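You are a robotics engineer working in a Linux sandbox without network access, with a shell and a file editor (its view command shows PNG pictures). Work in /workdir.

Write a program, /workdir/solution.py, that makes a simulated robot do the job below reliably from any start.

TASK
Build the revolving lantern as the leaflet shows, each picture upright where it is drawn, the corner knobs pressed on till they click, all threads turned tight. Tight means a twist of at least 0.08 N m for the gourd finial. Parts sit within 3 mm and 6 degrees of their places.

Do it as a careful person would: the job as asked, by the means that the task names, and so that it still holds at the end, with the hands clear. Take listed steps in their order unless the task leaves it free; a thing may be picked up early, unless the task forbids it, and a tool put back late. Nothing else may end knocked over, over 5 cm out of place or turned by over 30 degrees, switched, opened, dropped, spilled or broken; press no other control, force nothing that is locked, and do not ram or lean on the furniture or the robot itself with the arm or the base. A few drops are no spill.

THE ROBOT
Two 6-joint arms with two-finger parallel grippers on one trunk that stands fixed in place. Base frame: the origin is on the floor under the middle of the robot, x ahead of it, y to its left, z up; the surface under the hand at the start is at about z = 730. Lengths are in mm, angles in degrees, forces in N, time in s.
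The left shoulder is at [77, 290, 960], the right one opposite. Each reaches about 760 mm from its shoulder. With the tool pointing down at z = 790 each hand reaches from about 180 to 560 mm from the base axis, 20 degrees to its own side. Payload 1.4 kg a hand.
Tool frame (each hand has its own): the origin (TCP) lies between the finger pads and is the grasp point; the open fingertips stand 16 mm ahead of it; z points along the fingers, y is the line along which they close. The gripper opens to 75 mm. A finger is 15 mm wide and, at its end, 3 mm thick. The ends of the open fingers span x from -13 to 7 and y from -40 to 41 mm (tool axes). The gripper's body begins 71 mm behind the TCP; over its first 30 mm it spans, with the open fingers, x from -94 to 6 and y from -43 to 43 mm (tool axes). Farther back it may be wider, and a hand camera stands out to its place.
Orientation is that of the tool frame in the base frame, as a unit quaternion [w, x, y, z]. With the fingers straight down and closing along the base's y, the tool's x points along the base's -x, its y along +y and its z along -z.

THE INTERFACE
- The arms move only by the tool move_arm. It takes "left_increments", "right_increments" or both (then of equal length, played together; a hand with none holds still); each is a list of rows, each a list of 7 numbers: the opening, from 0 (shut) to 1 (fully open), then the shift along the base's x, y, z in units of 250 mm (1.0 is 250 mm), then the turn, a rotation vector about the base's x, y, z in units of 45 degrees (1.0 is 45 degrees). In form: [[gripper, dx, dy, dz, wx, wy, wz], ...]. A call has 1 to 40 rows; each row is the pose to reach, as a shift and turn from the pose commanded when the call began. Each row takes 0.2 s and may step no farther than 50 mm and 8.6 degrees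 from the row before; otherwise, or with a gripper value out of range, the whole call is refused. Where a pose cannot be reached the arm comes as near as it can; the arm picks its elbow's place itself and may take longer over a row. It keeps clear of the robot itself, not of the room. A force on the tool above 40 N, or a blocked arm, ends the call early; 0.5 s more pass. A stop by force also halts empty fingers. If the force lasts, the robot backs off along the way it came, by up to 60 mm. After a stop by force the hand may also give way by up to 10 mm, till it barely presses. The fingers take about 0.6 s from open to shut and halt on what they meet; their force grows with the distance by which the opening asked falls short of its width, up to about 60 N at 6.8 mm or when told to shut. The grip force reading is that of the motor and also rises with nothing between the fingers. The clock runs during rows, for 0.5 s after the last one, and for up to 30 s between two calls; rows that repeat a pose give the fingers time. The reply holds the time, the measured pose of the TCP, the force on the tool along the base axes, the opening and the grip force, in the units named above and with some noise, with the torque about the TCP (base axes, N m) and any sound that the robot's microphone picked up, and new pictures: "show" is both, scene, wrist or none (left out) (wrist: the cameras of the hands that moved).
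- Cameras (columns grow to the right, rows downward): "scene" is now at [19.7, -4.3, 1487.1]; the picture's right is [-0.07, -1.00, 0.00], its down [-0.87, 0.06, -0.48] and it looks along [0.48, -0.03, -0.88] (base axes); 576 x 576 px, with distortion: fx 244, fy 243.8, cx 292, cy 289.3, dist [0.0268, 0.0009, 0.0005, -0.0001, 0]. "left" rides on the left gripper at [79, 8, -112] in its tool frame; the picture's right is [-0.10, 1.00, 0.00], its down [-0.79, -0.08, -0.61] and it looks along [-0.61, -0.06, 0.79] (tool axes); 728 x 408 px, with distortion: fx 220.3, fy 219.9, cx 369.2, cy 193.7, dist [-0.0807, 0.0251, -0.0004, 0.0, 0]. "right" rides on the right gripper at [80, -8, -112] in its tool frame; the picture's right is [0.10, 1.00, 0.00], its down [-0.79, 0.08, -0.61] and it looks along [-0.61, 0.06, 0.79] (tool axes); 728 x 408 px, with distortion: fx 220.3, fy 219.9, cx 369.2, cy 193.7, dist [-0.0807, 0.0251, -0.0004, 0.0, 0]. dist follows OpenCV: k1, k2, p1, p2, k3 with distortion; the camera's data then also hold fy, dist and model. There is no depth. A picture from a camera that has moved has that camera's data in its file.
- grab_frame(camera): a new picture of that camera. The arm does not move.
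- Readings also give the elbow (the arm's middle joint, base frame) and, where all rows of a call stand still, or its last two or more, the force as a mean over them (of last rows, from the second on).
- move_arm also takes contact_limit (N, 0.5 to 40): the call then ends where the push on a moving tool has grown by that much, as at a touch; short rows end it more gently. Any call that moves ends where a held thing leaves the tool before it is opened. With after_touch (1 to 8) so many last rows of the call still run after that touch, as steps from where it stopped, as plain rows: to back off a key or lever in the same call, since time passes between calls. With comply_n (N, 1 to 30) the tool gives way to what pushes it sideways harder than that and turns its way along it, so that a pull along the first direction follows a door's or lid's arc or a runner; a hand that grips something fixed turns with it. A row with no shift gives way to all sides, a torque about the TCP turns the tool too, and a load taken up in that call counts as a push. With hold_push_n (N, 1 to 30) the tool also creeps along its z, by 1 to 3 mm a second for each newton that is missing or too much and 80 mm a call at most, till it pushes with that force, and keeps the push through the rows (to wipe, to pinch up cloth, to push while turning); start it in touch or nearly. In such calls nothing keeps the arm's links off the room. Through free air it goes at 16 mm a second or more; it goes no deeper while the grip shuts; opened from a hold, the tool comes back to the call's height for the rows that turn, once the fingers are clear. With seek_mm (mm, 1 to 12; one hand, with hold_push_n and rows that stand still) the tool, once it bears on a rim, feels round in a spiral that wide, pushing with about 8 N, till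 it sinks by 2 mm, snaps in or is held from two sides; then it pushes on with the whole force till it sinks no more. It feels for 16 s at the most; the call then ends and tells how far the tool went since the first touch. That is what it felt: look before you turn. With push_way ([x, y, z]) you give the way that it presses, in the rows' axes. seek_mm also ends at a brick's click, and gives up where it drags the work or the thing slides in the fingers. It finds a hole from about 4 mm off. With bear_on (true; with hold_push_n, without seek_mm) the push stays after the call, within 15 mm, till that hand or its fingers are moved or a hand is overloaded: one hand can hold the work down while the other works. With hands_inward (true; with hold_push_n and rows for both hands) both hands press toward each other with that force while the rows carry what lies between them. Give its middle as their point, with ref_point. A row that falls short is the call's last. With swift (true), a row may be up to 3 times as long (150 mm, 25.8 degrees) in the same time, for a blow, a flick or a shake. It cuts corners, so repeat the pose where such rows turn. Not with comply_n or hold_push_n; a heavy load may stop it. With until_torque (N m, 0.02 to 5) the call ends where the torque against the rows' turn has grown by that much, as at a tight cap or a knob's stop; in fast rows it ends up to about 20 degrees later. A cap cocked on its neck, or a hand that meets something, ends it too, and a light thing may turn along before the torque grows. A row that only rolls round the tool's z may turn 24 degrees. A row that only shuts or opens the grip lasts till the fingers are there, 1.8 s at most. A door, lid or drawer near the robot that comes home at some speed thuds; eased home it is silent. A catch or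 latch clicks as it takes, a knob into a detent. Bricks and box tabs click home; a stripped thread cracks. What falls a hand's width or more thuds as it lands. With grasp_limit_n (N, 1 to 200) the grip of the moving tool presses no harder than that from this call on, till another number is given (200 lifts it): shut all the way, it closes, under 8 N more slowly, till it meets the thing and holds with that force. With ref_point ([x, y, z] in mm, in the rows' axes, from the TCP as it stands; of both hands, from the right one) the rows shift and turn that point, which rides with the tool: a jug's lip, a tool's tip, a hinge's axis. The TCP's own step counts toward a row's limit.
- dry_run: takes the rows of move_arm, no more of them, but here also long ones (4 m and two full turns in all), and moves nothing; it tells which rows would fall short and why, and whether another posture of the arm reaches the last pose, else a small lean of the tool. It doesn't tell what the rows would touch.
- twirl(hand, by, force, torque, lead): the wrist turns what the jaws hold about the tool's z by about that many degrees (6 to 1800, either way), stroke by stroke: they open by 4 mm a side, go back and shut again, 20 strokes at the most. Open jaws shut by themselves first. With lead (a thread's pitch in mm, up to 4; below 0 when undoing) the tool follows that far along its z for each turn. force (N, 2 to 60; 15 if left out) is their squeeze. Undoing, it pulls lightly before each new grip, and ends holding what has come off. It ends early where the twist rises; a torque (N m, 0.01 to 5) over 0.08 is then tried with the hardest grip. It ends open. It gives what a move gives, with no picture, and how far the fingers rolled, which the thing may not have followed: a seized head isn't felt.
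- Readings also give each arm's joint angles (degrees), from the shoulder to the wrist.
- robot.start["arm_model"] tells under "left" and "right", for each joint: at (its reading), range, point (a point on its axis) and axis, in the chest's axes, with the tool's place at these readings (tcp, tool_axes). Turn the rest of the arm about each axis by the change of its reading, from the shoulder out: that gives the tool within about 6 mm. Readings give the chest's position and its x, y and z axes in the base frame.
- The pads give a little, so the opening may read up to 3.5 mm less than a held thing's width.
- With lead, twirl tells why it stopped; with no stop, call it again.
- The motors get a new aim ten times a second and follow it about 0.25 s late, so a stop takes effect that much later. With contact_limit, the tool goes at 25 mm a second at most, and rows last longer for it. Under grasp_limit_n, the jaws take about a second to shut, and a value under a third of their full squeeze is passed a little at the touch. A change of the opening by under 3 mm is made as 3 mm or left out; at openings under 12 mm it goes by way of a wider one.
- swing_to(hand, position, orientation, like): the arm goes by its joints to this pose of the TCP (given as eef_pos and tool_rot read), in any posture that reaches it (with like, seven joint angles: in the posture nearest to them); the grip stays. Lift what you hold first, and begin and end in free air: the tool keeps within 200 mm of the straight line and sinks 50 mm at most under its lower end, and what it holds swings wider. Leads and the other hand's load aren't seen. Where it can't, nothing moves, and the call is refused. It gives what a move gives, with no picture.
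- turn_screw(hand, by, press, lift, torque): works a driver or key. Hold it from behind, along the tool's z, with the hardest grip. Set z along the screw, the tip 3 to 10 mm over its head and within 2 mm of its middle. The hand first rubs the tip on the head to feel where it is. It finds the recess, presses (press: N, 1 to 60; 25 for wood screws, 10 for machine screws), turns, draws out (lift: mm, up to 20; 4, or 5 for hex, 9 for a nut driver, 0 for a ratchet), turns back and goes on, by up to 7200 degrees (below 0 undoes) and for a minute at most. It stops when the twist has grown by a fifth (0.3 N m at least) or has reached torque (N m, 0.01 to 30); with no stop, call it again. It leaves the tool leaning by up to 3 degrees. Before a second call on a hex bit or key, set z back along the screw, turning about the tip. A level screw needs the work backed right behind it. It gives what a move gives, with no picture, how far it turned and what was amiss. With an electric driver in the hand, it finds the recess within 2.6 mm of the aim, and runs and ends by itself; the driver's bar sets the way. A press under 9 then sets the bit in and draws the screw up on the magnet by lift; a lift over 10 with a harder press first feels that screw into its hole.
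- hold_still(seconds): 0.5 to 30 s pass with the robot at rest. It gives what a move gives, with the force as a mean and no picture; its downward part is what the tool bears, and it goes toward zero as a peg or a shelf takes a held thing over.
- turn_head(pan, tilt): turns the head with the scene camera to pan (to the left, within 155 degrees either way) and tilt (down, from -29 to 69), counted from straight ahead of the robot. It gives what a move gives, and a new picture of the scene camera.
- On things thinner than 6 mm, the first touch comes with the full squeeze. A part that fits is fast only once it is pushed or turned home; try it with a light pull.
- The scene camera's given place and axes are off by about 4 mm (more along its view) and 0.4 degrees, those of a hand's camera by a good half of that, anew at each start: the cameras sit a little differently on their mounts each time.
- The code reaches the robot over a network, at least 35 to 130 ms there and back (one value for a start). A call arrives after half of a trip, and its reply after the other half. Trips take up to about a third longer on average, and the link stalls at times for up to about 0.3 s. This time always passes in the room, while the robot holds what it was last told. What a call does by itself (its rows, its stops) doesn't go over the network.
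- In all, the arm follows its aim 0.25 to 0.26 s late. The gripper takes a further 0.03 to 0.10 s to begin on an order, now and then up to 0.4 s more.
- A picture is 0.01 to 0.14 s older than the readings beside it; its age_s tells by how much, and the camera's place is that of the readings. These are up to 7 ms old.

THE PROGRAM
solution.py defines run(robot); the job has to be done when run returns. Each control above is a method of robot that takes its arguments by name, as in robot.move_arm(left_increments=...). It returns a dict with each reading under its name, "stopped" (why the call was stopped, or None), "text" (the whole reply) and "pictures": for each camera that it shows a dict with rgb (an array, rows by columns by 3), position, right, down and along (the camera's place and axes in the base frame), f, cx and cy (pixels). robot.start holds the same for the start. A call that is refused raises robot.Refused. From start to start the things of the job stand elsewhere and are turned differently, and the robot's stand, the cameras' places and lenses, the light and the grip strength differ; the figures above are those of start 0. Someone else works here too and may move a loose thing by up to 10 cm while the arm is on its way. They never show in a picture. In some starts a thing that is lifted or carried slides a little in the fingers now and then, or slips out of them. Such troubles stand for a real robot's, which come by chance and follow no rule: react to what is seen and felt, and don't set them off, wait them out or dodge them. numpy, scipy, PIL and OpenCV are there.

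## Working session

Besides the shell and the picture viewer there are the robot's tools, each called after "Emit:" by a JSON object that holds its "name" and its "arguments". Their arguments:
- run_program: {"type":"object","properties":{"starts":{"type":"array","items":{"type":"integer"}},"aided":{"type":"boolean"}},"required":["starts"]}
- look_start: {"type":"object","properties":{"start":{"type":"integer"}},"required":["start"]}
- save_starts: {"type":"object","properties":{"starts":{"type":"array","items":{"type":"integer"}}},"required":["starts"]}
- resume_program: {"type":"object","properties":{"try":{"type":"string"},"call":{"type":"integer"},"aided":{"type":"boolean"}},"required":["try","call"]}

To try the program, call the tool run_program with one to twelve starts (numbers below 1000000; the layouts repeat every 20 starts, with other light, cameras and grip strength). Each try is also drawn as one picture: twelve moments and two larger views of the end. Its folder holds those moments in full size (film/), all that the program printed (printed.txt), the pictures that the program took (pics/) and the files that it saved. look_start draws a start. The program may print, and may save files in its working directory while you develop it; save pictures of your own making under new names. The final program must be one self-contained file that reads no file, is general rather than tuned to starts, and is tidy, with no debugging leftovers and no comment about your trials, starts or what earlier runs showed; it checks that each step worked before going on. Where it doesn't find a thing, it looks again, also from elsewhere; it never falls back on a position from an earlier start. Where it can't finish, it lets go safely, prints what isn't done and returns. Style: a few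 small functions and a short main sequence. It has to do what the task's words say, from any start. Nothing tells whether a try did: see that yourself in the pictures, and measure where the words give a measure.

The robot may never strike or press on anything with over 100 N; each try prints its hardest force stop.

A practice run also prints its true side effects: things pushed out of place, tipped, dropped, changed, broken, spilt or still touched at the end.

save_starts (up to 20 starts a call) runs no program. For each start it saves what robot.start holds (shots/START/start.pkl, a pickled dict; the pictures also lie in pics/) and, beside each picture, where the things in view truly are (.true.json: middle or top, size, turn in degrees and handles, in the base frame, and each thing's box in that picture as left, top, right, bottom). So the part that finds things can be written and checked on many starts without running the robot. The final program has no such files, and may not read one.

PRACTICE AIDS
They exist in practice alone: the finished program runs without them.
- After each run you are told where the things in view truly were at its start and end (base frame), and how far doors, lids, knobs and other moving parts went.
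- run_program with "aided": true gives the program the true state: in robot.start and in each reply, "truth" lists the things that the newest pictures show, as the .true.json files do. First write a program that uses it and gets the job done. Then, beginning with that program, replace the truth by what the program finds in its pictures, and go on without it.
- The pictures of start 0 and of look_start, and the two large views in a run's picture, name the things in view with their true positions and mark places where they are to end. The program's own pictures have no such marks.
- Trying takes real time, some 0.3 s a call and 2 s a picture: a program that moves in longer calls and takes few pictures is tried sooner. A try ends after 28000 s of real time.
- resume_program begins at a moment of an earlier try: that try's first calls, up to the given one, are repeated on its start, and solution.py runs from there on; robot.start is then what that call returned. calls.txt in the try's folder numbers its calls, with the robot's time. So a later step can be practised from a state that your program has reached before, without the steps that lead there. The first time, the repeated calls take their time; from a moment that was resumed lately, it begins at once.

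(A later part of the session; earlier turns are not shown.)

```bash
cd /workdir/dev/src; cat f_bench* h_main*
```

```text
# ---------------------------------------------------------------- the bench: what stands where

PARK = np.array([-40, 5, 85, 80, 90, -20.])
HANDY, FACING = (350, -55), -7
# Where the idle hand may stand to watch the lantern: ahead of it, to the hand's own side, above the deck, yaw and pitch.
LOOKOUTS = [(x, y, z, yaw, pitch) for x, yaw in ((-40, 5), (30, 5), (90, 45))
            for y, z, pitch in itertools.product((145, 190, 240), (120, 165, 215), (15, 35))]
# From where a hand looks over its tray: ahead of its middle, outward from it, and the yaw.
TRAY_VIEWS = ((-110, -40, 0), (-10, -40, 0), (0, -30, 80), (-60, -60, 45))


def grid(z, spacing=5.):
    """Points over the part of the table that the arms reach."""
    x, y = np.meshgrid(np.arange(150, 720, spacing), np.arange(-720, 560, spacing), indexing='ij')
    return np.stack([x, y, np.full(x.shape, z)], -1)


def tray_spots(picture):
    """Places on and round the trays, which are the bluest wide things on the table."""
    points = grid(TRAY)
    pixels = picture.pixels(carry(inv(picture.eye), points))
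    rgb = cv2.blur(picture.colours(pixels), (3, 3)) + 10
    hues, lit = np.diff(np.log(rgb)), (rgb.sum(-1) > .55 * np.median(rgb.sum(-1))) & (look_up(picture.free, pixels) > .5)
    bluest = lit & (hues.sum(-1) > np.percentile(hues.sum(-1)[lit], 85))
    tray = cv2.medianBlur((lit & (norm(hues - np.median(hues[bluest], 0)) < .045)).astype('u1'), 3)
    near = cv2.dilate(tray, np.ones((17, 17)))
    for column, row, columns, rows, _ in cv2.connectedComponentsWithStats(near)[2][1:]:
        near[row:row + rows, column:column + columns] = 1
    return points[near > 0]


def identify(pictures, spots, names):
    """The parts with these names, the large ones first. What one picture suggests has to hold up in the others."""
    parts = []
    for kind in (kind for kind in KINDS.values() if kind.name in names):
        shape, period = (DRUM_AFAR, 120) if kind.shape is DRUM else (kind.shape + kind.holder, kind.period)
        count, guesses, found = names.count(kind.name), [], []
        for picture in pictures:
            for _, frame in hunt(picture, shape, kind.tint, period, spots, count + 2):
                if all(norm((frame - guess)[:2, 3]) > 6 or abs(wrap(yaw_of(inv(guess) @ frame), period)) > 10 for guess in guesses):
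                    guesses.append(frame)
        for merit, frame in sorted((confirm(pictures, shape, guess) for guess in guesses), key=lambda entry: -entry[0]):
            if merit > .2 and all(norm((frame - other)[:2, 3]) > 25 for _, other in found):
                found.append((merit, frame))
        log('identify', kind.name, np.array([merit for merit, _ in found[:count + 2]]))
        for merit, frame in found[:count]:
            parts.append(Part(kind, frame))
            for picture in pictures:
                picture.claim(shape, frame)
    return parts


class Bench:
    """The arms, the loose parts, and the lantern as far as it is built."""

    def __init__(self, robot):
        self.robot, self.arms = robot, [Arm(robot, side) for side in ('left', 'right')]
        self.arms[0].mate, self.arms[1].mate = self.arms[::-1]
        self.cast = colour_cast(robot.start['pictures']['scene'])
        self.loose, self.lantern, self.lookout = None, BASE, None

    def things(self, arm, but=None):
        """Points on the lantern and the loose parts; before the survey, wherever parts might be."""
        if self.loose is None:
            points = grid(895., 25.).reshape(-1, 3)
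            others = [points[norm(points[:, :2] - arm.site()[:2, 3]) > 190]]
        else:
            others = [carry(part.frame, part.kind.shape.cloud) for part in self.loose if part is not but and part.held is None]
        return np.vstack([carry(arm.site(), self.lantern.cloud), *others])

    def swing(self, arm, angles):
        arm.swing(angles, np.vstack([self.things(arm), arm.mate.cloud(arm.mate.read)]))

    def nearest(self, point):
        return min(self.arms, key=lambda arm: norm(arm.pivots[0, :2] - point[:2]))

    def park(self, but=None):
        for arm in self.arms[::-1] if self.lookout is self.arms[1] else self.arms:
            if arm is not but and np.abs(arm.read - PARK).max() > 10:
                self.swing(arm, PARK)
        self.lookout = None

    def doubt(self, arm, angles, tools):
        """How unsure it stays where the arm's load is at these poses, if the other arm looks on from these angles."""
        other, (shape, held), total = arm.mate, arm.load[0], 0
        back = inv(other.truly(angles)[0] @ other.lens())
        fingers, lantern = seen_from(inv(other.lens()), hand(12)), back @ other.site()
        for tool, weight in zip(tools, (1, .4)):
            tool = lantern @ inv(arm.site()) @ tool
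            covers = fingers + seen_from(tool, arm.bodies()[:-1])
            depth = unit((tool @ held - tool @ arm.lens())[:3, 3])
            total += weight / (worth(other.camera, shape, tool @ held, depth, covers + [(self.lantern, lantern)]) + .5)
        return total + 2 / (worth(other.camera, self.lantern, lantern, lantern[:3, 2], covers) + .5)

    def post_lookout(self, arm, tools, skip):
        """Brings the other hand to where it best sees the arm's load, clear of the arm at these poses."""
        other, options = arm.mate, []
        side, cloud = np.sign(other.pivots[0, 1]), np.vstack([self.things(other), *map(arm.cloud, arm.series(tools))])
        for x, y, z, yaw, pitch in LOOKOUTS:
            angles, miss = other.solve(aim(other.site()[:3, 3] + (x, side * y, z), -side * yaw, pitch))
            if miss < 25 and other.gap(angles, cloud, 12) > 38:
                there = np.abs(other.read - angles).max() < 5
                options.append((self.doubt(arm, angles, tools[1:]) * (.7 if there else 1), there, angles))
        options.sort(key=lambda option: option[0])
        for doubt, there, angles in options[skip:] + options[:skip]:
            if there or other.reaches([angles]):
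                if not there:
                    other.opening = 12
                    self.swing(other, angles)
                log('lookout', round(doubt, 2), len(options), there, other.tool()[:3, 3] - other.site()[:3, 3])
                self.lookout = other
                return
        self.park(arm)

    def relay(self, arm):
        """The arm's tool in the frame of the lookout's tool, by way of the lantern that both have seen."""
        return inv(self.lookout.tool()) @ self.lookout.site() @ inv(arm.site()) @ arm.tool()

    def overview(self):
        self.park()
        return Picture(self.robot.grab_frame(camera='scene')['pictures']['scene'], self.cast)

    def peer(self, arm, goal, opening=OPENING):
        """A picture by the hand at goal, or None if it cannot get there."""
        angles, miss = arm.solve(goal)
        self.park(arm)
        if miss < 60 and arm.gap(angles, self.things(arm), OPENING, arm.load) > 20 and arm.reaches([angles]):
            arm.opening = arm.opening if arm.load else opening
            self.swing(arm, angles)
            return arm.photo()
        log('no view', goal[:3, 3], round(miss))

    def view(self, arm, turn=0., pitch=25., back=80., cant=0., drift=1.):
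        """Looks at the lantern, turned from the arm's own side. Tells whether it was seen."""
        top = arm.site()[:3, 3] + (0, 0, self.lantern.cloud[:, 2].max())
        picture = self.peer(arm, aim(top, arm.heading(top) + turn, pitch, back, cant))
        return picture is not None and arm.sight(picture, self.lantern, arm.load, drift)

    def learn(self, arm, views):
        """Learns the arm's errors from views of the base."""
        if sum(self.view(arm, *view, drift=0.) for view in views) < 2:
            raise Trouble(f'the {arm.side} hand does not see the base')

    def find_base(self):
        """Finds the bare base in the head's picture, which it returns."""
        picture = self.overview()
        if self.loose is None:
            picture.claim(ROOF, hunt(picture, ROOF, red, 90, grid(TRAY).reshape(-1, 3), 1)[0][1])
        for part in self.loose or ():
            picture.claim(part.kind.shape, part.frame)
        score, frame = hunt(picture, BASE, red, 360, grid(DECK).reshape(-1, 3), 1)[0]
        log('base', round(score, 2), frame[:2, 3], yaw_of(frame))
        for arm in self.arms:
            arm.expect(frame, 6, 3)
        return picture

    def find_lantern(self):
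        """Finds the partly built lantern, which may have been shifted, first by the head and then by a free hand."""
        picture, arm = self.overview(), min(self.arms, key=lambda arm: len(arm.load))
        before, shifts = arm.site(), np.array(list(itertools.product(range(-120, 121, 3), repeat=2)))
        frames = poses(np.pad(shifts[norm(shifts).argsort()], ((0, 0), (0, 4)))) @ before
        scores = search(picture, self.lantern, inv(picture.eye) @ frames, reach=1.5)
        log('lantern', scores.max(), scores[0], frames[scores.argmax()][:2, 3])
        for frame, turn in itertools.product((frames[scores.argmax()], before), (0, 30)):
            arm.expect(frame, 6, 3)
            if self.view(arm, turn, 20):
                arm.mate.expect(arm.site(), 3, 1)
                return
        arm.expect(before, 6, 3)
        raise Lost('the lantern is not to be found')

    def survey(self, names, shift=0):
        """Looks from the head and then from both hands, each over its own tray, where the parts with these names stand."""
        pictures, site = [self.overview()], self.arms[1].site()
        pictures[0].claim(self.lantern.moved(site) + STAND, at())
        spots = tray_spots(pictures[0])
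        for arm in self.arms:
            side = np.sign(arm.pivots[0, 1])
            own = spots[side * (spots[:, 1] - site[1, 3]) > 0]
            for x, y, yaw in TRAY_VIEWS if len(own) else ():
                middle = np.percentile(own, (3, 97), axis=0).mean(0)
                picture = self.peer(arm, aim(middle + (x + shift, side * (y - shift), 215), side * yaw), 12)
                if picture:
                    picture.eye = arm.eye()
                    for shape, frame in (self.lantern, arm.site()), (STAND, at()), *seen_from(arm.tool(), hand(12)):
                        picture.claim(shape, frame)
                    pictures.append(picture)
        self.loose = identify(pictures, spots, names)


# ---------------------------------------------------------------- the base

FAR_VIEWS = ((0, 15, 190, 0), (45, 15, 160, 10), (-50, 15, 160, -10))
NEAR_VIEWS = ((-10, 25, 140, 0), (60, 0, 80, 10), (-75, 0, 100, -10))


def handy_site(picture, base):
    """A free place on the table where both arms reach the lantern well."""
    picture.free[:] = 1
    picture.claim(Shape([(block(90, 90, -24, 0), None)]), base)
    points = grid(TABLE)
    pixels = picture.pixels(carry(inv(picture.eye), points))
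    hues = np.diff(np.log(cv2.blur(picture.colours(pixels), (3, 3)) + 10))
    under = look_up(picture.free, pixels) < .5
    around = ~under & (norm(points[..., :2] - base[:2, 3]) < 125)
    bare = under | (norm(hues - np.median(hues[around], 0)) < .09)
    room = 5 * cv2.distanceTransform(cv2.medianBlur(bare.astype('u1'), 3), cv2.DIST_L2, 5)
    cost = norm(points[..., :2] - HANDY) + 10 * np.maximum(100 - room, 0)
    return points.reshape(-1, 3)[cost.argmin(), :2]


def shift_base(bench, arm, place):
    """Lifts the base by the bridge between its wells, takes it to a place, and turns it as far as the arm can."""
    site, options = arm.site(), []
    yaw, off = yaw_of(site), wrap(yaw_of(site) - FACING)
    for side, pitch, whole, share in itertools.product((0, 180), (0, 15, -15, 30), (-off, np.copysign(360, off) - off), (1, .7, .4, 0)):
        grip, turn = aim((0, 0, -1), side, pitch), whole * share
        stops = [at(*site[:2, 3], DECK, yaw), at(*site[:2, 3], DECK + 22, yaw)]
        stops += [at(*place, DECK + 22, yaw + step) for step in np.linspace(0, turn, 6)] + [at(*place, DECK, yaw + turn)]
        if abs(turn) < 230:
            cost = effort(arm, [stop @ grip for stop in stops], np.zeros((1, 3)), 30, 15) + abs(pitch) / 3 + abs(turn) / 20
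            options.append((cost + (share < 1) * (60 + abs(wrap(off + turn)) / 4), grip, stops))
    for cost, grip, stops in sorted(options, key=lambda option: option[0])[:8]:
        if arm.reaches(arm.series([stop @ grip for stop in stops])):
            break
    log('shift', round(cost), 'pitch', round(np.degrees(np.arccos(-grip[2, 2]))), round(yaw), '->', round(yaw_of(stops[-1])), place)
    arm.opening = 50
    bench.swing(arm, arm.solve(at(z=60) @ site @ grip)[0])
    if not arm.sight(arm.photo(), BASE, drift=1):
        raise Trouble('the base is not where it was')
    arm.settle(arm.site() @ grip @ at(z=-16), 4)
    if not arm.sight(arm.photo(), BASE, drift=1):
        raise Trouble('the base is not where it was')
    arm.settle(arm.site() @ grip)
    width = arm.grip(0, grasp_limit_n=40)
    log('base width', width)
    if abs(width - 26.5) < 2.5:
        path = []
        for before, after in zip(stops, stops[1:]):
            count = int(max(norm((after - before)[:3, 3]) / (4 if after[2, 3] != before[2, 3] else 15), abs(yaw_of(inv(before) @ after)) / 6)) + 1
            for share in np.arange(1, count + 1) / count:
                path.append(at(*(before + (after - before) * share)[:3, 3], yaw_of(before) + yaw_of(inv(before) @ after) * share) @ grip)
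        arm.follow(arm.series(path, arm.read), free=False)
        log('carried', arm.width, (inv(stops[-1]) @ arm.tool() @ inv(grip))[:3, 3], arm.reply[arm.side + '_ft_force'])
        arm.expect(arm.tool() @ inv(grip), 3, 3)
    withdraw(arm, 48, 80)
    if not arm.sight(arm.photo(), BASE):
        raise Trouble('the base is not where it was put')


def set_base(bench):
    """Puts the base where both arms reach it, its plate to the far side, and lets both learn their errors on it.

    On its way the base may rest on a tray's rim, so what the arm learns meanwhile is not kept.
    """
    left, right = bench.arms
    for _ in range(4):
        try:
            place = handy_site(bench.find_base(), right.site())
            bench.learn(right, FAR_VIEWS)
            for _ in range(4):
                if norm(right.site()[:2, 3] - place) > 20 or abs(yaw_of(right.site()) - FACING) > 6:
                    with right.unlearning():
                        shift_base(bench, right, place)
            bench.learn(right, NEAR_VIEWS)
            left.expect(right.site(), 4, 1)
            bench.learn(left, FAR_VIEWS + NEAR_VIEWS)
            return
        except (Trouble, bench.robot.Refused) as trouble:
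            log('TROUBLE', trouble)
            withdraw(right, 48)
    raise Trouble('the base cannot be put in place')


# ---------------------------------------------------------------- the job

STEPS = [*(('candle', at(*well, -12)) for well in WELLS), ('spindle', at(z=-12)), ('drum', at(z=34)), ('wheel', at(z=98)),
         *(('post', at(x, y, -12)) for y in (-60, 60) for x in (60, -60)),
         ('moon panel', at(-60, 0, 0, 90)), ('carp panel', at(0, 60)), ('star panel', at(60, 0, 0, 90)), ('lotus panel', at(0, -60)),
         ('roof', at(z=126)), *(('knob', at(x, y, 134)) for y in (60, -60) for x in (-60, 60)), ('finial', at(z=148))]
FASTEN = {'knob': press_home, 'finial': screw_home}


def get_clear(part, seat):
    """After a hitch, lifts the hand that was at work, with the part if it still has it and that is not caught."""
    arm, kind = part.arm, part.kind
    if part.held is not None and holds(arm, kind) and not arm.caught:
        height = (inv(arm.site() @ seat) @ arm.tool() @ part.held)[2, 3]
        arm.load = [(kind.shape, part.held)]
        arm.move(at(z=max(kind.depth + kind.skirt + 25 - height, 10)) @ arm.tool(), 8)
    else:
        part.held = None
        withdraw(arm, kind.opening)


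def recover(bench, part, steps, hitch, attempt):
    """Gets clear and looks afresh where things are."""
    if part:
        get_clear(part, steps[0][1])
    if isinstance(hitch, Lost) and bench.lantern is BASE:
        if part.held is not None:
            put_back(bench, part.arm, part)
        set_base(bench)
    elif isinstance(hitch, Lost):
        bench.find_lantern()
    if not part or part.free:
        bench.survey([name for name, _ in steps], 25 * (attempt % 3 - 1))


def choose(bench, name):
    """The nearest loose part with that name, with the arm on its side."""
    part = min((part for part in bench.loose if part.kind.name == name), key=lambda part: part.frame[0, 3], default=None)
    if not part:
        raise Trouble(f'no {name} is to be seen')
    part.arm = bench.nearest(part.frame[:3, 3])
    part.arm.caught = False
    if bench.lookout is not part.arm.mate:
        bench.park(part.arm)
    return part


def install(bench, steps):
    """Does the first of the steps, trying again after a hitch."""
    (name, seat), part, hitch = steps[0], None, None
    log('=====', name)
    for attempt in range(7):
        try:
            if hitch:
                recover(bench, part, steps, hitch, attempt)
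            if not part or part.free:
                part = choose(bench, name)
                plan = approach(bench, part.arm, part, seat, attempt // 2)
                take(bench, part.arm, part, plan)
            if not part.arm.caught:
                insert(bench, part.arm, part, plan.seat, attempt // 2)
            if name in FASTEN:
                FASTEN[name](bench, part.arm, part, plan.seat)
            release(bench, part.arm, part, plan.seat)
            bench.loose.remove(part)
            bench.lantern += part.kind.shape.moved(plan.seat, part.kind.traced)
            return
        except (Trouble, bench.robot.Refused) as trouble:
            log('TROUBLE', trouble)
            hitch = trouble
    if part:
        get_clear(part, seat)
        if part.held is not None:
            put_back(bench, part.arm, part)
    raise Trouble(f'the {name} cannot be fitted ({hitch})')


def run(robot):
    bench, steps = Bench(robot), list(STEPS)
    try:
        set_base(bench)
        bench.survey([name for name, _ in steps])
        while steps:
            install(bench, steps)
            steps.pop(0)
    except (Trouble, robot.Refused) as trouble:
        print(f'Stopped: {trouble}. Not fitted: {", ".join(name for name, _ in steps)}.')
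    with contextlib.suppress(Trouble, robot.Refused):
        bench.park()
```

```bash
cd /workdir/dev/src; cat g_steps*; cat ../devhook.py ../build.sh ../lg.sh ../sm.sh
```

```text
# ---------------------------------------------------------------- taking and setting a part

FIRM, SLID = np.array([1, .6, 1, .3, 1, .3]), np.array([2, 0, 5, 0, 5, 0])


def spot(bench, arm, part, shape, shift, turn, least):
    """Looks at a part that stands before the open hand, and notes where it is."""
    kind, back = part.kind, inv(arm.tool())
    covers = [(STAND, back)] + [(other.kind.shape, back @ other.frame) for other in bench.loose
                                if other is not part and norm(other.frame[:3, 3] - part.frame[:3, 3]) < 160]
    sigmas = *shift, kind.relief, kind.lean, kind.lean if kind.period < 180 else .2, turn if kind.period > 15 else .01
    seen, share = locate(arm, arm.photo(), shape, back @ part.frame, sigmas, covers)
    if share < least:
        raise Trouble(f'the {kind.name} is not where it was')
    part.frame = arm.tool() @ seen


def approach(bench, arm, part, seat, skip):
    """Brings the open hand before the part and looks at it closely. Returns the plan for it."""
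    kind = part.kind
    for shift, turn in ((9, 20 if kind.period == 90 and kind.holder.solids else 4), (4, 4), (4, 4)):
        usable = (plan for plan in plans(arm, part, seat, bench.things(arm, part))[:12]
                  if arm.reaches(arm.series([plan.frame @ plan.look, plan.frame @ plan.pick]))
                  and arm.reaches(arm.series([arm.site() @ plan.seat @ at(z=rise) @ plan.grip for rise in (kind.depth + 30, 0)])))
        choice = list(itertools.islice(usable, skip + 1))
        if not choice:
            raise Trouble(f'the {kind.name} is out of reach')
        plan, arm.opening = choice[-1], kind.opening
        log('plan', round(plan.effort), 'pitch', round(np.degrees(np.arccos(-plan.grip[2, 2]))), plan.grip[:3, 3], 'yaws', round(yaw_of(plan.frame)), round(yaw_of(plan.seat)), arm.solve(plan.frame @ plan.pick)[0], 'cant', round(norm(turn_of(inv(plan.grip) @ plan.pick))))
        bench.swing(arm, arm.solve(plan.frame @ plan.look)[0])
        part.frame = plan.frame
        spot(bench, arm, part, kind.shape + kind.holder, (shift, shift), turn, .45)
        change = inv(plan.frame) @ part.frame
        if norm(change[:3, 3]) < 12 and (kind.period == 15 or abs(yaw_of(change)) < 6):
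            return plan
    raise Trouble(f'the {kind.name} does not stand still')


def holds(arm, kind, slack=0.):
    return max(kind.width - 2.9, 1.2) < arm.width < kind.width + 1.5 + slack


def regard(bench, arm, part, near=True):
    """Looks at the part in the hand, which may have slid, and if near, at the lantern, also by the lookout.

    Tells whether the part was seen from two sides.
    """
    kind, picture, other, back = part.kind, arm.photo(), bench.lookout, inv(arm.lens())
    if not holds(arm, kind):
        raise Trouble(f'the {kind.name} is not in the hand as it should be')

    def slid(errors):
        return back @ part.taken @ at(z=kind.pinch) @ pose(*errors[SLIP].reshape(2, 3)) @ at(z=-kind.pinch)

    def note():
        part.held = arm.lens() @ slid(arm.errors)
        arm.load = [(kind.shape, part.held)]

    arm.forget(SLIP, 0, FIRM)
    covers = seen_from(back, hand(arm.width)) + [(bench.lantern, inv(arm.eye()) @ arm.site())]
    if arm.learn(picture, kind.front or kind.shape, slid, covers, SLIP, 0 * FIRM, SLID) or not arm.load:
        note()
    found, twice = near and arm.sight(picture, bench.lantern, arm.load, drift=.7), False
    if near and other:
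        picture = other.photo()
        if other.sight(picture, bench.lantern, seen_from(bench.relay(arm), arm.bodies()), drift=.7):
            lantern = inv(other.eye()) @ other.site()
            covers = seen_from(inv(other.lens()), hand(other.width) + seen_from(bench.relay(arm), arm.bodies()[:-1]))
            found = True
            twice = arm.learn(picture, kind.shape, lambda errors: lantern @ inv(arm.site(errors)) @ arm.eye(errors) @ slid(errors),
                              covers + [(bench.lantern, lantern)], SLIP, FIRM * (1, 0, 1, 0, .7, 0), .7 * SLID)
    if twice:
        note()
        part.taken = part.held
    if near and not found:
        raise Lost('the lantern is not where it was')
    return twice


def take(bench, arm, part, plan):
    """Looks at the part once more from just above, grips it and lifts it off its place."""
    kind, grip = part.kind, plan.grip
    arm.settle(part.frame @ plan.pick @ at(z=-np.clip(kind.shape.cloud[:, 2].max() - kind.pinch + 10, 14, 36)), 5)
    spot(bench, arm, part, kind.front or kind.shape + kind.holder, (.5, 2) if kind.front else (3.5, 3.5), 1, .2 if kind.front else .35)
    goal = part.frame @ plan.pick
    arm.settle(goal)
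    width = arm.grip(0, grasp_limit_n=kind.squeeze)
    log('gripped', kind.name, width, arm.reply[arm.side + '_gripper_force'], (inv(goal) @ arm.tool())[:3, 3])
    if not holds(arm, kind, norm(turn_of(inv(grip) @ plan.pick)) / 2):
        raise Trouble(f'the fingers missed the {kind.name}')
    held = inv(arm.tool()) @ part.frame
    if kind.period > 15:
        held = at(*PINCH) @ pose(turn=turn_of(inv(held @ grip)) * (1, 0, 1)) @ at(*-np.array(PINCH)) @ held
    part.held = part.taken = at(y=-carry(held, carry(grip, PINCH))[1]) @ held
    arm.move(at(z=25) @ goal, 6)
    regard(bench, arm, part, near=False)


def insert(bench, arm, part, seat, skip):
    """Sets the held part into its seat, as far as it goes without force.

    It is lowered only a little past the rim at first. If it rests there, it is looked at, lifted and aimed afresh.
    """
    kind, bias, rests = part.kind, np.zeros(3), 0
    tip, top = (0, 0, kind.skirt), kind.depth

    def goal(height, aside=(0, 0)):
        return at(*np.r_[aside, height] - bias) @ arm.site() @ seat @ inv(part.held)

    def place():
        return carry(arm.tool() @ part.held, tip) + bias - carry(arm.site() @ seat, tip)

    def lower(height, aside, afresh, free=False):
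        if afresh:
            arm.stoop(goal(height, aside), carry(part.held, tip), free=free)
        else:
            arm.move(goal(height, aside), 6, free=False)
        log('lower', np.r_[aside, height], 'lag', place() - (*aside, height), turn_of(arm.tool() @ part.held @ inv(arm.site() @ seat)), arm.reply[arm.side + '_ft_force'])
        return place() - (*aside, height)

    over, hover = kind.depth + kind.skirt + 30, kind.depth + 7
    bench.post_lookout(arm, [goal(over), goal(hover), goal(0)], skip)
    bench.swing(arm, arm.solve(goal(over))[0])
    regard(bench, arm, part)
    log('over', place())
    if kind.skirt:
        arm.move(goal(kind.depth + 30), 8)
    for _ in range(3):
        lag = lower(hover, (0, 0), True, True)
        regard(bench, arm, part)
        log('hover', place())
        if norm(lag) < 3 and norm(place()[:2]) < 4:
            break
    for turn in range(14):
        aside = carry(at(yaw=137.5 * turn), (.8 * np.sqrt(max(turn - 1, 0)), 0, 0))[:2] * (top == kind.depth and not arm.caught)
        for stage, height in enumerate(np.unique(np.maximum(top - np.array([6, 13, 999]), kind.proud - 3))[::-1]):
            afresh, arm.caught = not (stage or arm.caught), arm.caught or kind.threaded
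            if lower(height, aside, afresh)[2] > 3.2:
                break
            if stage and height > 50:
                regard(bench, arm, part)
                log('entered', place())
                if norm(place()[:2]) > 3.5:
                    break
        twice = regard(bench, arm, part)
        log('END', twice, place(), turn_of(arm.tool() @ part.held @ inv(arm.site() @ seat)))
        off, height = norm(place()[:2]), place()[2]
        if height < kind.proud + 5 and off < (2.5 if kind.threaded else 5):
            return
        log('STUCK')
        top = height - 5 if height < kind.depth - 25 and off < 4 and turn % 3 < 2 else kind.depth
        if arm.caught or top < kind.depth:
            continue
        if height < kind.depth - 5:
            arm.move(goal(hover), 6)
        else:
            sight = carry(arm.tool() @ part.held, tip) - arm.eye()[:3, 3]
            rests += 1
            bias = (bias + sight / sight[2] * np.clip(kind.depth - height, -3, 3) / min(rests, 2)) * (not twice)
    raise Trouble(f'the {kind.name} does not go into its seat')


def withdraw(arm, opening, rise=60.):
    """Opens the fingers and draws them off upward."""
    arm.load = []
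    arm.grip(max(opening, arm.opening))
    if arm.tool()[2, 3] < 980:
        arm.move(at(z=rise) @ arm.tool(), 8)


def let_go(arm, part):
    arm.follow([arm.read], free=False)
    withdraw(arm, part.kind.width + 12, 30)
    part.held = None


def put_back(bench, arm, part):
    """Returns the held part to the place it came from."""
    goal = part.frame @ inv(part.held)
    bench.swing(arm, arm.solve(at(z=30) @ goal)[0])
    arm.stoop(at(z=-2) @ goal, part.held[:3, 3], free=False)
    let_go(arm, part)


def press_home(bench, arm, part, seat):
    """Presses the held knob down, harder each time, until it clicks."""
    if arm.caught:
        return
    arm.grip(0, grasp_limit_n=60)
    for force in (11, 15, 19, 23, 27, 31):
        with contextlib.suppress(Trouble):
            arm.press(part.held[:3, 3], (force - 5, force - 2, force))
        log('press', force, (inv(arm.site() @ seat) @ arm.tool() @ part.held)[:3, 3], arm.reply[arm.side + '_ft_force'])
        if arm.caught:
            break
    arm.press(part.held[:3, 3], (force * .5, 0))
    if not arm.caught:
        raise Trouble('the knob did not click')


def screw_home(bench, arm, part, seat):
    """Turns the finial down, stroke by stroke, until the twist stays well over what is asked."""
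    kind, rise, square = part.kind, part.kind.proud, inv(aim((-2, 0, part.kind.pinch), 0))

    def roll():
        return wrap(yaw_of(arm.tool() @ DOWN) - arm.heading(arm.site()[:3, 3]))

    def goal(turn=0.):
        return at(*(arm.site() @ seat)[:3, 3], yaw_of(arm.tool() @ part.held) + turn) @ at(z=rise) @ inv(part.held)

    def swivel(turn, force=0.):
        path = arm.series([goal(share) for share in np.linspace(0, turn, int(abs(turn) / 6) + 2)[1:]], arm.read)
        arm.follow([arm.loaded(angles, force) for angles in path], free=not force, still=2)

    def stiff(twists, margin):
        return sum(twist > np.median(part.twists) + margin for twist in twists) if len(part.twists) > 9 else 0

    def stroke():
        for _ in range(12):
            if roll() < -80:
                break
            swivel(max(-15 if stiff(part.twists[-2:], .07) else -60, -92 - roll()), 3 if len(part.twists) > 2 else 5)
            part.twists += (arm.reply[arm.side + '_ft_torque'][2],)
            log('twist', round(roll()), part.twists[-1], arm.width, (inv(arm.site() @ seat) @ arm.tool() @ part.held)[:3, 3], arm.reply[arm.side + '_ft_force'])
            if stiff(part.twists[-5:], .095) >= 3 and (rise < 3 or len(part.twists) > 40):
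                return True

    def look(shift):
        picture = arm.photo()
        expected = inv(arm.tool()) @ goal() @ part.held
        arm.sight(picture, bench.lantern, [(kind.shape, expected)], drift=shift)
        seen, share = locate(arm, picture, kind.shape, inv(arm.tool()) @ goal() @ part.held, (.4, .4, 1.5, .1, .1, .01))
        log('finial', (inv(arm.site() @ seat) @ arm.tool() @ seen)[2, 3].round(1), seen[:3, 3] - part.held[:3, 3])
        return np.clip((inv(arm.site() @ seat) @ arm.tool() @ seen)[2, 3], 0, kind.proud), seen

    bench.park(arm)
    gripped = part.held is not None
    for _ in range(20):
        if gripped and stroke():
            return
        part.held = square
        if gripped:
            arm.follow([arm.read], free=False)
            arm.grip(kind.width + 14)
            swivel(90 - roll())
        else:
            bench.swing(arm, arm.solve(at(z=45) @ goal(90 - roll()))[0])
            rise, seen = look(4)
            arm.settle(goal())
        rise, seen = look(2)
        if norm((seen - square)[:2, 3]) > 1.5 or abs((seen - square)[2, 3]) > 3:
            arm.stoop(goal(), PINCH, rise=16)
        gripped = abs(arm.grip(0, grasp_limit_n=22) - kind.width) < 3
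        if not gripped:
            arm.caught = arm.width > 9
            raise Trouble('the fingers missed the finial on its stud')
    raise Trouble('the finial does not get tight')


def seated(bench, arm, part, seat):
    """Looks with both hands whether the part that was let go stands in its seat."""
    misses, shape = [], part.kind.shape
    arm.move(arm.tool() @ at(z=-50))
    for viewer in filter(None, (bench.lookout, arm)):
        picture = viewer.photo()
        covers = [] if viewer is arm else seen_from(bench.relay(arm), arm.bodies())
        viewer.sight(picture, bench.lantern, covers + [(shape, inv(viewer.tool()) @ viewer.site() @ seat)], drift=1)
        site = inv(viewer.tool()) @ viewer.site()
        seen, share = locate(viewer, picture, shape, site @ seat, (1, 1, 3, 1, 1, 1), covers + [(bench.lantern, site)])
        miss = inv(site @ seat) @ seen
        log('inspect', viewer.side, part.kind.name, round(share, 2), miss[:3, 3], turn_of(miss))
        if share > .45:
            misses.append(max(miss[2, 3], norm(turn_of(miss)[:2])))
    return bool(misses) and np.mean(misses) < 4.5


def release(bench, arm, part, seat):
    """Lets the part go and checks it; if it has not settled in its seat, grips it again."""
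    tool, held = arm.tool(), part.held
    let_go(arm, part)
    if not part.kind.proud and not seated(bench, arm, part, seat):
        arm.grip(part.kind.opening)
        arm.move(tool @ at(z=-28))
        arm.settle(tool)
        arm.grip(0, grasp_limit_n=part.kind.squeeze)
        part.held, arm.load = held, [(part.kind.shape, held)]
        raise Trouble(f'the {part.kind.name} has not settled in its seat')


# ================= development hooks =================
import os as _os, threading as _th, pickle as _pk, traceback as _tb, time as _time
np.set_printoptions(precision=2, suppress=True, linewidth=220)
_LOG = open('log.txt', 'w')
_N = [0, 0.]
def log(*a):
    print(f'[{_N[0]}|{_N[1]:.0f}]', *a, file=_LOG, flush=True)
def _bark():
    log('WATCHDOG'); _os._exit(3)
_t = _th.Timer(WATCH, _bark); _t.daemon = True; _t.start()
_find = find; _FITS = []; _FF = open('fits.pkl', 'wb')
def _name(shape):
    return next((n for n, v in globals().items() if v is shape), None) or next((f'FINGERS[{i}]' for i in (0, 1) if FINGERS[i] is shape), shape)
def find(picture, shape, place, spread, covers=(), **k):
    out = _find(picture, shape, place, spread, covers, **k)
    f0 = place(np.zeros(len(spread))); J = np.array([np.r_[(c := inv(f0) @ place(s))[:3, 3], turn_of(c)] for s in .1 * np.eye(len(spread))]) / .1
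    nm = _name(shape)
    _FITS.append(dict(call=_N[0], eye=picture.eye, shape=nm if isinstance(nm, str) else 'LANTERN' if len(shape.solids) > 5 else 'PART', solids=[(p.corners, t and t.__name__) for p, t in shape.solids], marks=[(l, t.__name__) for l, t in shape.marks], prior=f0, post=place(out[0]), spread=J.T @ spread @ J, cov=J.T @ out[1] @ J, share=out[2],
                      covers=[(_name(c) if isinstance(_name(c), str) else [p.corners for p in c.pieces], f) for c, f in covers]))
    _pk.dump(_FITS[-1], _FF); _FF.flush()
    return out
_TRUTH = []
class _Robot:
    def __init__(s, r): s._r = r; s.start = r.start; s.Refused = r.Refused
    def __getattr__(s, n):
        f = getattr(s._r, n)
        def call(*a, **k):
            r = f(*a, **k); _N[0] += 1; _N[1] = r.get('t', _N[1])
            if r.get('truth') and r.get('pictures'): _TRUTH.append((_N[0], _N[1], r['truth'])); _pk.dump(_TRUTH, open('truth.pkl', 'wb'))
            extra = [l for l in r.get('text', '').split('\n') if l and not any(l.startswith(p) for p in ('t:', 'left_', 'right_', 'chest', 'head pan', 'left joints', 'right joints')) and n != 'grab_frame']
            if n == 'dry_run' and 'short' not in r['text']: extra = []
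            if extra: log('   TEXT', n, ' | '.join(extra)[:400])
            return r
        return call
_identify = identify
def identify(pictures, spots, names):
    _pk.dump(dict(pics=[(p.rgb.round().clip(0, 255).astype('u1'), p.focal, p.middle, p.dist, p.eye, p.free > .5) for p in pictures], spots=spots, names=names, truth=_TRUTH[-len(pictures):]), open(f'view{_N[0]}.pkl', 'wb'))
    return _identify(pictures, spots, names)
_install = install
def install(bench, steps):
    keep = lambda o, skip: {k: v for k, v in vars(o).items() if k not in skip}
    _pk.dump(dict(call=_N[0], left=len(steps), arms=[keep(a, ('robot', 'load', 'reply', 'mate', 'camera')) for a in bench.arms], cast=bench.cast, lookout=bench.lookout and bench.arms.index(bench.lookout), lenses=[keep(a.camera, ('rgb', 'free', 'levels')) for a in bench.arms],
                  loose=[(p.kind.name, p.frame) for p in bench.loose], first=globals().get('_FIRST'), bare=bench.lantern is BASE,
                  solids=[(p.corners, t and t.__name__) for p, t in bench.lantern.solids], marks=[(l, t.__name__) for l, t in bench.lantern.marks]), open(f'state{_N[0]}.pkl', 'wb'))
    _install(bench, steps)
def _restore(robot):
    import base64, zlib
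    st = _pk.loads(zlib.decompress(base64.b64decode(STATE))); bench = object.__new__(Bench); bench.robot, bench.cast, bench.arms = robot, st['cast'], []; _N[0] = st['call']
    for d in st['arms']:
        a = object.__new__(Arm); vars(a).update(d); a.robot, a.load, a.reply = robot, [], robot.start; bench.arms.append(a)
    bench.arms[0].mate, bench.arms[1].mate = bench.arms[::-1]
    for a, d in zip(bench.arms, st['lenses']): a.camera = object.__new__(Picture); vars(a.camera).update(d)
    bench.lookout = None if st['lookout'] is None else bench.arms[st['lookout']]; bench.loose = [Part(KINDS[n], f) for n, f in st['loose']]
    bench.lantern = BASE if st['bare'] else Shape([(Piece(c), t and globals()[t]) for c, t in st['solids']], [(l, globals()[t]) for l, t in st['marks']])
    if st['first'] and '_FIRST' in globals(): _FIRST.extend(st['first'])
    return bench, list(STEPS[-st['left']:])
_run = run
def run(robot):
    t0 = _time.time()
    try:
        _run(_Robot(robot))
    except Exception:
        log(_tb.format_exc()); print(_tb.format_exc().split(chr(10))[-2][-90:])
    log('real', _time.time() - t0, 'cpu', _time.process_time())
#!/bin/bash
# build.sh parts-glob "main.py ..." [watchdog seconds]
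cd /workdir/dev; { cat src/$1*.py; [ -n "$2" ] && cat $2; echo; echo "WATCH = ${3:-900}"; cat devhook.py; } > ../solution.py; python3 -m py_compile ../solution.py
#!/bin/bash
# lg.sh run start [grep -v pattern]
sed 's/\(learn [a-z]* [a-z]* [0-9.]* \[[^]]*\]\).*/\1/' /workdir/runs/$1_start$2/log.txt | grep -v "joints allow\|^ \|^$\|Traceback" | grep -v "${3:-zzzz}" | sed 's/  */ /g; s/\[ /[/g' | cut -c1-${W:-170}
#!/bin/bash
# sm.sh run : one line a start
for d in $(ls -d /workdir/runs/$1_start* | sort -V); do echo "== ${d##*start}: $(tail -1 $d/log.txt | cut -c1-40)"; grep "=====\|TROUBLE\|STUCK\|Error" $d/log.txt | sed 's/===== //; s/.*STUCK.*/S/; s/ panel//; s/TROUBLE the/!/; s/is not where it was/lost/; s/\[\([0-9]*\)|\([0-9]*\)\] /\1:/' | cut -c1-60| tr '\n' ' '; echo; done
```

```bash
cd /workdir/dev; ./lg.sh 040 73 "stops so far: .$" | awk -F'[[|]' '$2<=82' | cut -c1-200; ls ../runs/040_start73 | head -30
```

```text
[0|0] swing left 22 86 0 14
[1|4] swing right 22 40 0 18
[3|9] base 0.15 [523.8 28.92] 41.87936321615819
[4|9] swing right 22 54 0 18
[6|19] learn right site 0.9 [521.7 20.06 43.66]
[7|19] swing right 22 46 0 14
[9|24] learn right site 0.9 [521.73 18.09 44.2 ]
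[10|24] swing right 22 44 0 26
[13|32] learn right site 0.82 [521.91 18.37 44.37]
[14|32] shift 16 pitch 30 44 -> -7 [405. -35.]
[14|32] swing right 22 25 866 20
[16|38] learn right site 0.89 [521.44 19.35 44.94]
[17|42] stoop [1.17 5.18 -3.93 -1.83 3.11 1.33] [0.28 0.16 -0.44 -0.5 -0.12 0.15] [0.17 1.21 -0.48 -0.21 0.76 0.56] [33.47 55.05 72.86 22.41 83.41 -8.72]
[17|42] settle [-1.66 -4.88 -1.58]
[18|46] stoop [1.17 5.18 -3.93 -1.83 3.11 1.33] [0.03 -0.37 0.43 -0.51 -0.23 -0.25] [0.27 1.27 -0.69 -0.46 0.72 0.61] [33.78 55.05 72.76 22.4 83.58 -8.65]
[18|46] settle [-0.19 -1.13 -1.78]
[19|46] learn right site 0.89 [522.17 18.76 44.74]
[20|50] stoop [1.15 5.38 -4.53 -1.43 3.1 1.31] [0.05 0.08 -0.28 -0.06 0.06 -0.04] [0.28 1.13 -0.49 -0.73 0.63 0.53] [33.77 58.36 69.7 22.23 83.76 -8.34]
[20|50] settle [-1.25 -1.1 -0.85]
[21|52] base width 26.0
[22|59] carried 26.0 [-10.05 -8.02 -1.38] [-1.5, -2.0, 5.2]
[25|65] learn right site 0.92 [394.04 -41.98 -6.82]
[26|65] swing right 22 28 877 12
[28|69] learn right site 0.9 [394.37 -41.28 -6.99]
[29|69] swing right 22 37 0 14
[31|74] learn right site 0.83 [393.84 -41.27 -6.92]
[32|74] swing right 22 57 0 22
[34|81] learn right site 0.82 [393.43 -41.22 -6.88]
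[34|81] swing right 22 27 0 18
[36|86] swing left 22 47 0 20
[38|92] learn left site 0.91 [392.81 -39.33 -6.94]
[39|92] swing left 22 65 0 10
[41|96] learn left site 0.89 [392.07 -39.85 -7.06]
[42|96] swing left 22 66 0 17
[44|101] learn left site 0.82 [392.33 -40.19 -7.08]
[45|101] swing left 22 38 0 13
[47|106] learn left site 0.87 [392.2 -40.82 -7. ]
[48|106] swing left 22 41 0 15
[50|111] learn left site 0.85 [392.27 -41.54 -7.01]
[51|111] swing left 22 64 0 23
[53|118] learn left site 0.83 [392.19 -41.72 -6.96]
[53|118] swing left 22 31 900 28
[56|125] swing left 22 49 0 10
[59|129] swing left 22 44 0 9
[62|133] swing left 22 43 0 14
[65|137] swing left 22 45 0 8
[67|140] swing left 22 50 0 11
[69|144] swing right 22 49 0 12
[72|148] swing right 22 42 0 9
[75|151] swing right 22 43 0 15
[78|156] swing right 22 42 0 8
[80|159] identify roof [0.97 0.27]
[80|159] identify moon panel [0.51]
[80|159] identify star panel [1.15 0.26 0.22]
[80|159] identify lotus panel [0.66 0.23]
[80|159] identify post [1.43 1.26 1.16 0.74 0.27 0.24]
[80|159] identify carp panel [0.55 0.2 ]
[80|159] identify wheel [1.6]
[80|159] identify drum [0.5]
[80|159] identify spindle [1.61 0.99 0.83]
[80|159] identify candle [1.26 1.13 0.67 0.64]
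[80|159] identify finial [0.9 0.33 0.3 ]
[80|159] identify knob [1.1 1.08 0.81 0.74 0.22]
[80|159] ===== candle
[82|159] plan 66 pitch 0 [2. 0. 32.] yaws 36 60 [9.32 40.73 99.3 40.29 89.45 -26.19] cant 0
[82|159] swing right 22 26 0 15
calls.txt
film
film.png
fits.pkl
log.txt
pics
printed.txt
solution.py
state112.pkl
state177.pkl
state206.pkl
state237.pkl
state269.pkl
state305.pkl
state335.pkl
state364.pkl
state393.pkl
state425.pkl
state459.pkl
state493.pkl
state614.pkl
state647.pkl
state679.pkl
state707.pkl
state742.pkl
state776.pkl
state80.pkl
truth.pkl
view148.pkl
view80.pkl
```

```bash
cd /workdir/dev; cat t25.py fits.py cmp.py mv.py; cat viz.py
```

```text
"""t25.py cols size run:call,call ... : both fits of a call in one picture, cropped round the part's foot"""
import viz,fits,sys,numpy as np,cv2
S=viz.module('abcdefgh');ims=[];sz=int(sys.argv[2])
for a in sys.argv[3:]:
    run,idx=a.split(':');F=fits.load(S,run)
    for i in idx.split(','):
        fs=[f for f in F if f['call']==int(i)];P=fits.pic(S,fs[0]);part=fs[0];lan=[f for f in fs if f['shape'] in('LANTERN','BASE')]
        items=[(fits.shape_of(S,f),f['post'],fits.covers(S,f) if f is part else []) for f in [part]+lan[:1]]
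        im=viz.overlay(S,P,items,size=(sz,sz),text=f"{run[4:]} {i} "+' '.join(f"{f['share']:.2f}" for f in fs));ims.append(im)
        c=P.pixels(part['post'][:3,3]);h=22;U,V=np.meshgrid(np.linspace(c[0]+h,c[0]-h,sz//2),np.linspace(c[1]+h,c[1]-h,sz//2))
        z=P.colours(np.stack([U,V],-1))[:,:,::-1].clip(0,255).astype('u1').copy()
        for (sh,fr,cov),col in zip(items,((0,255,0),(255,255,0))):
            for u in P.pixels(S.carry(fr,sh.samples(P,fr,cov,1.5)[0])):
                p=(c+h-u)/(2*h)*(sz//2-1);cv2.circle(z,(int(p[0]*16),int(p[1]*16)),14,col,-1,cv2.LINE_AA,4)
        im[-z.shape[0]:,-z.shape[1]:]=z
viz.sheet(ims,int(sys.argv[1]))
"""helpers to look at recorded fits"""
import sys,glob,json,pickle,os,numpy as np,cv2,viz
np.set_printoptions(precision=2,suppress=True,linewidth=200)
def shape_of(S,n):
    if isinstance(n,dict):
        if n['shape'] not in ('LANTERN','PART'): return eval(n['shape'],vars(S))
        return S.Shape([(S.Piece(c),t and getattr(S,t)) for c,t in n['solids']],[(l,getattr(S,t)) for l,t in n['marks']])
    return eval(n,vars(S)) if isinstance(n,str) else S.Shape([(S.Piece(c),None) for c in n])
def stream(f):
    f=open(f,'rb');out=[]
    while True:
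        try: x=pickle.load(f)
        except EOFError: return out
        out+=x if isinstance(x,list) else [x]
def load(S,run):
    d=sorted(glob.glob(f'/workdir/runs/{run}*'),key=len)[0];F=stream(d+'/fits.pkl');pics=[]
    for j in sorted(glob.glob(d+'/pics/*.json')):
        if '.true' in j: continue
        pics.append((np.array(json.load(open(j))['position']),j.replace('.json','.png')))
    casts={}
    for f in F:
        f['file']=min(pics,key=lambda p:np.linalg.norm(p[0]-f['eye'][:3,3]))[1];f['run']=os.path.basename(d)
        cam=f['file'].split('_')[-1][:-4]
        if cam not in casts: casts[cam]=S.colour_cast(viz.loadpic(sorted(glob.glob(d+f'/pics/*_{cam}.png'))[0]))
        f['cast']=casts[cam]
    return F
def pic(S,f): return S.Picture(viz.loadpic(f['file']),f['cast'])
def covers(S,f): return [(shape_of(S,n),fr) for n,fr in f['covers']]
def refit(S,f,shape=None,key='prior',scale=1):
    shape=shape or shape_of(S,f);P=pic(S,f);place=lambda x:f[key]@S.pose(x[:3],x[3:])
    x,c,sh=S.find(P,shape,place,f['spread']*scale**2+1e-6*np.eye(6),covers(S,f));return P,place(x),x,c,sh
def profile(S,P,frame,half,z0,z1,sc=8,text='',gain=1.,shape=None):
    eye=S.inv(frame)[:3,3];u=S.unit(np.cross((0,0,1.),eye));U,Z=np.meshgrid(np.arange(-half,half,1/sc),np.arange(z1,z0,-1/sc))
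    im=(P.colours(P.pixels(S.carry(frame,U[...,None]*u+Z[...,None]*np.array((0,0,1.)))))*gain)[:,:,::-1].clip(0,255).astype('u1').copy()
    step=5 if sc>=5 else 10
    for z in range(int(np.ceil(z0/step))*step,int(z1),step):
        r=int((z1-z)*sc);im[min(r,len(im)-1),::6]=(0,255,255);cv2.putText(im,str(z),(0,r),0,.35,(0,255,255))
    for x in range(-int(half/step)*step,int(half),step): im[::6,int((x+half)*sc)]=(0,255,255) if x else (255,0,255)
    cv2.putText(im,text+f' el{np.degrees(np.arctan2(eye[2]-(z0+z1)/2,np.hypot(*eye[:2]))):.0f}',(25,10),0,.4,(255,255,255));return im
if __name__=='__main__':
    # fits.py run sel cols size [re]
    S=viz.module('abcdefgh');F=load(S,sys.argv[1]);sel=sys.argv[2].split(',');cols=int(sys.argv[3]);sz=int(sys.argv[4]);ims=[]
    for i,f in enumerate(F):
        if not(sel==['all'] or str(f['call']) in sel or any(s.isalpha() and s in str(f['shape']) for s in sel)): continue
        P=pic(S,f);fr,sh=f['post'],f['share']
        if len(sys.argv)>5: P,fr,x,c,sh=refit(S,f);print(f['call'],f['shape'][:20],round(sh,2),x,np.sqrt(np.diag(c)))
        ims.append(viz.overlay(S,P,[(shape_of(S,f),fr,covers(S,f))],size=(sz,sz),text=f"{f['call']} {os.path.basename(f['file'])[:3]} {f['shape'][:12]} {sh:.2f}"))
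    viz.sheet(ims,cols)
"""cmp.py run starts kinds: estimated place (log) against the truth at hover / END"""
import sys,pickle,re,numpy as np
np.set_printoptions(precision=1,suppress=True,linewidth=200)
H={'candle':0,'spindle':0,'drum':53,'wheel':0,'post':0,'panel':0,'roof':0}
SE={'candle':[(0,33,-12),(0,-33,-12)],'spindle':[(0,0,-12)],'drum':[(0,0,34)],'wheel':[(0,0,98)],'post':[(x,y,-12) for x in(60,-60) for y in(60,-60)],'panel':[(60,0,0),(-60,0,0),(0,60,0),(0,-60,0)],'roof':[(0,0,126)]}
for s in sys.argv[2].split(','):
    T=pickle.load(open(f'/workdir/runs/{sys.argv[1]}_start{s}/truth.pkl','rb'));name=None;rows=[];shares=[]
    for l in open(f'/workdir/runs/{sys.argv[1]}_start{s}/log.txt'):
        m=re.match(r'\[(\d+)\|\d+\] (.*)',l)
        if not m: continue
        c,t=int(m[1]),m[2]
        if t.startswith('====='): name=t[6:];continue
        if t.startswith('learn'): w=t.split();shares.append(w[1][0]+w[2][1]+w[3][1:4].ljust(3,'0'))
        elif not t.startswith(('hover','END','over','entered')): shares=[] if not t.startswith('STUCK') else shares
        if not name or name.split()[-1] not in sys.argv[3].split(',') or not t.startswith(tuple((sys.argv[4] if len(sys.argv)>4 else 'hover,END').split(','))): continue
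        k=name.split()[-1];est=np.array(re.search(r'\[([^]]*)\]',t)[1].split(),float)
        B=[x for cc,_,tr in T if cc<=c for x in tr if 'base' in x['name']][-1];a=np.radians(B['yaw']-90);R=np.array([[np.cos(a),np.sin(a)],[-np.sin(a),np.cos(a)]])
        X=[(np.r_[R@np.subtract(x['centre'][:2],B['centre'][:2]),x['foot_top_z'][0]-754],x) for cc,_,tr in T if c-1<=cc<=c for x in tr if name in x['name']]
        C=[(p-q,x) for p,x in X for q in SE[k]]
        if C: e,x=min(C,key=lambda e:np.linalg.norm(e[0]-est)+(e[0][2]<1)*3);print(s,c,name[:6],t[:9].split()[0],'est',est,'true',e,'tilt',x['tilt'],'err',est-e,*shares)
        shares=[]
"""mv.py run starts...: jumps of things that are not near a hand's work"""
import sys,pickle,numpy as np
for s in sys.argv[2:]:
    T=pickle.load(open(f'/workdir/runs/{sys.argv[1]}_start{s}/truth.pkl','rb'));last={};out=[]
    for call,t,tr in T:
        for x in tr:
            if x['name'] in('tin candle','bamboo post','corner knob'):
                L=last.setdefault(x['name'],[])
                if x['foot_top_z'][0]<739 and not any(np.hypot(*np.subtract(x['centre'][:2],c))<5 for c in L):
                    if call>70: out.append(f"{call}:{x['name']} new {x['centre']} tilt {x['tilt']}")
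                    L.append(x['centre'][:2])
                continue
            o=last.get(x['name'])
            if o and (x['foot_top_z'][0]<739) and (np.hypot(*np.subtract(x['centre'][:2],o['centre'][:2]))>4 or abs(x['yaw']-o['yaw'])>4): out.append(f"{call}:{x['name']} {o['centre']}/{o['yaw']:.0f}->{x['centre']}/{x['yaw']:.0f}")
            last[x['name']]=x
    print(s,*out,sep='\n   ')
import cv2,numpy as np,json
def loadpic(path):
    d=json.load(open(path.replace('.png','.json')));d['rgb']=cv2.imread(path)[:,:,::-1].copy();return d
def overlay(S,pic,items,sc=3,size=None,pad=12,text='',edges=True):
    """items: (shape,frame,covers)"""
    U=[];M=[]
    for sh,fr,cov in items:
        P,W,T=sh.samples(pic,fr,cov)
        if not len(P): continue
        u,n=S.normals(pic,fr,P,W);U.append(u)
        for t in set(T):
            k=T==t;d,w=pic.edges(u[k],n[k],t,1.5);M+=[(a,b,c) for a,b,c in zip(u[k],d,w)]
    if not U: U=[np.array([[0,0],pic.size])]
    U=np.vstack(U);lo=np.maximum(U.min(0)-pad,0).astype(int);hi=np.minimum(U.max(0)+pad,pic.size).astype(int)
    if size: sc=min(size[0]/(hi[0]-lo[0]),size[1]/(hi[1]-lo[1]))
    im=np.ascontiguousarray(pic.rgb[lo[1]:hi[1],lo[0]:hi[0],::-1].clip(0,255).astype('u1'))
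    im=cv2.resize(im,None,fx=sc,fy=sc,interpolation=cv2.INTER_CUBIC)
    for u,d,w in M:
        c=(255,0,255) if w<.25 else (0,255,0) if abs(d)<.4 else (255,255,0) if d<0 else (0,255,255)
        p=((u-lo+.5)*sc-.5);cv2.circle(im,(int(p[0]*16),int(p[1]*16)),16,c,-1,cv2.LINE_AA,4)
    if pic.size[0]!=pic.size[1]: im=cv2.rotate(im,cv2.ROTATE_180)
    if size:
        o=np.zeros((size[1]+1,size[0]+1,3),'u1');o[:im.shape[0],:im.shape[1]]=im;im=o
    cv2.putText(im,text,(2,12),0,.42,(0,0,0),3);cv2.putText(im,text,(2,12),0,.42,(255,255,255),1)
    return im
def sheet(ims,cols,out='/tmp/a.png'):
    H=max(i.shape[0] for i in ims);W=max(i.shape[1] for i in ims);rows=-(-len(ims)//cols)
    o=np.zeros((H*rows,W*min(cols,len(ims)),3),np.uint8)
    for k,i in enumerate(ims): o[k//cols*H:k//cols*H+i.shape[0],k%cols*W:k%cols*W+i.shape[1]]=i
    cv2.imwrite(out,o)
def module(*parts):
    import types,glob,os
    import sys;m=types.ModuleType("S");m.log=lambda *a:None;sys.modules["S"]=m;d=os.path.dirname(os.path.abspath(__file__))
    src=''.join(open(f).read() for f in sorted(glob.glob(d+'/src/*.py')) if not parts or os.path.basename(f)[0] in parts[0])
    open('/tmp/S_mod.py','w').write(src);exec(compile(src,'/tmp/S_mod.py','exec'),m.__dict__);return m
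```

```bash
cd /workdir/dev; python3 fits.py 040_start73 6,9,13,28,38,50 3 420; ls ../runs/040_start73/pics | head
```

```text
000_left.json
000_left.png
000_right.json
000_right.png
000_scene.json
000_scene.png
004_scene.json
004_scene.png
008_right.json
008_right.png
```

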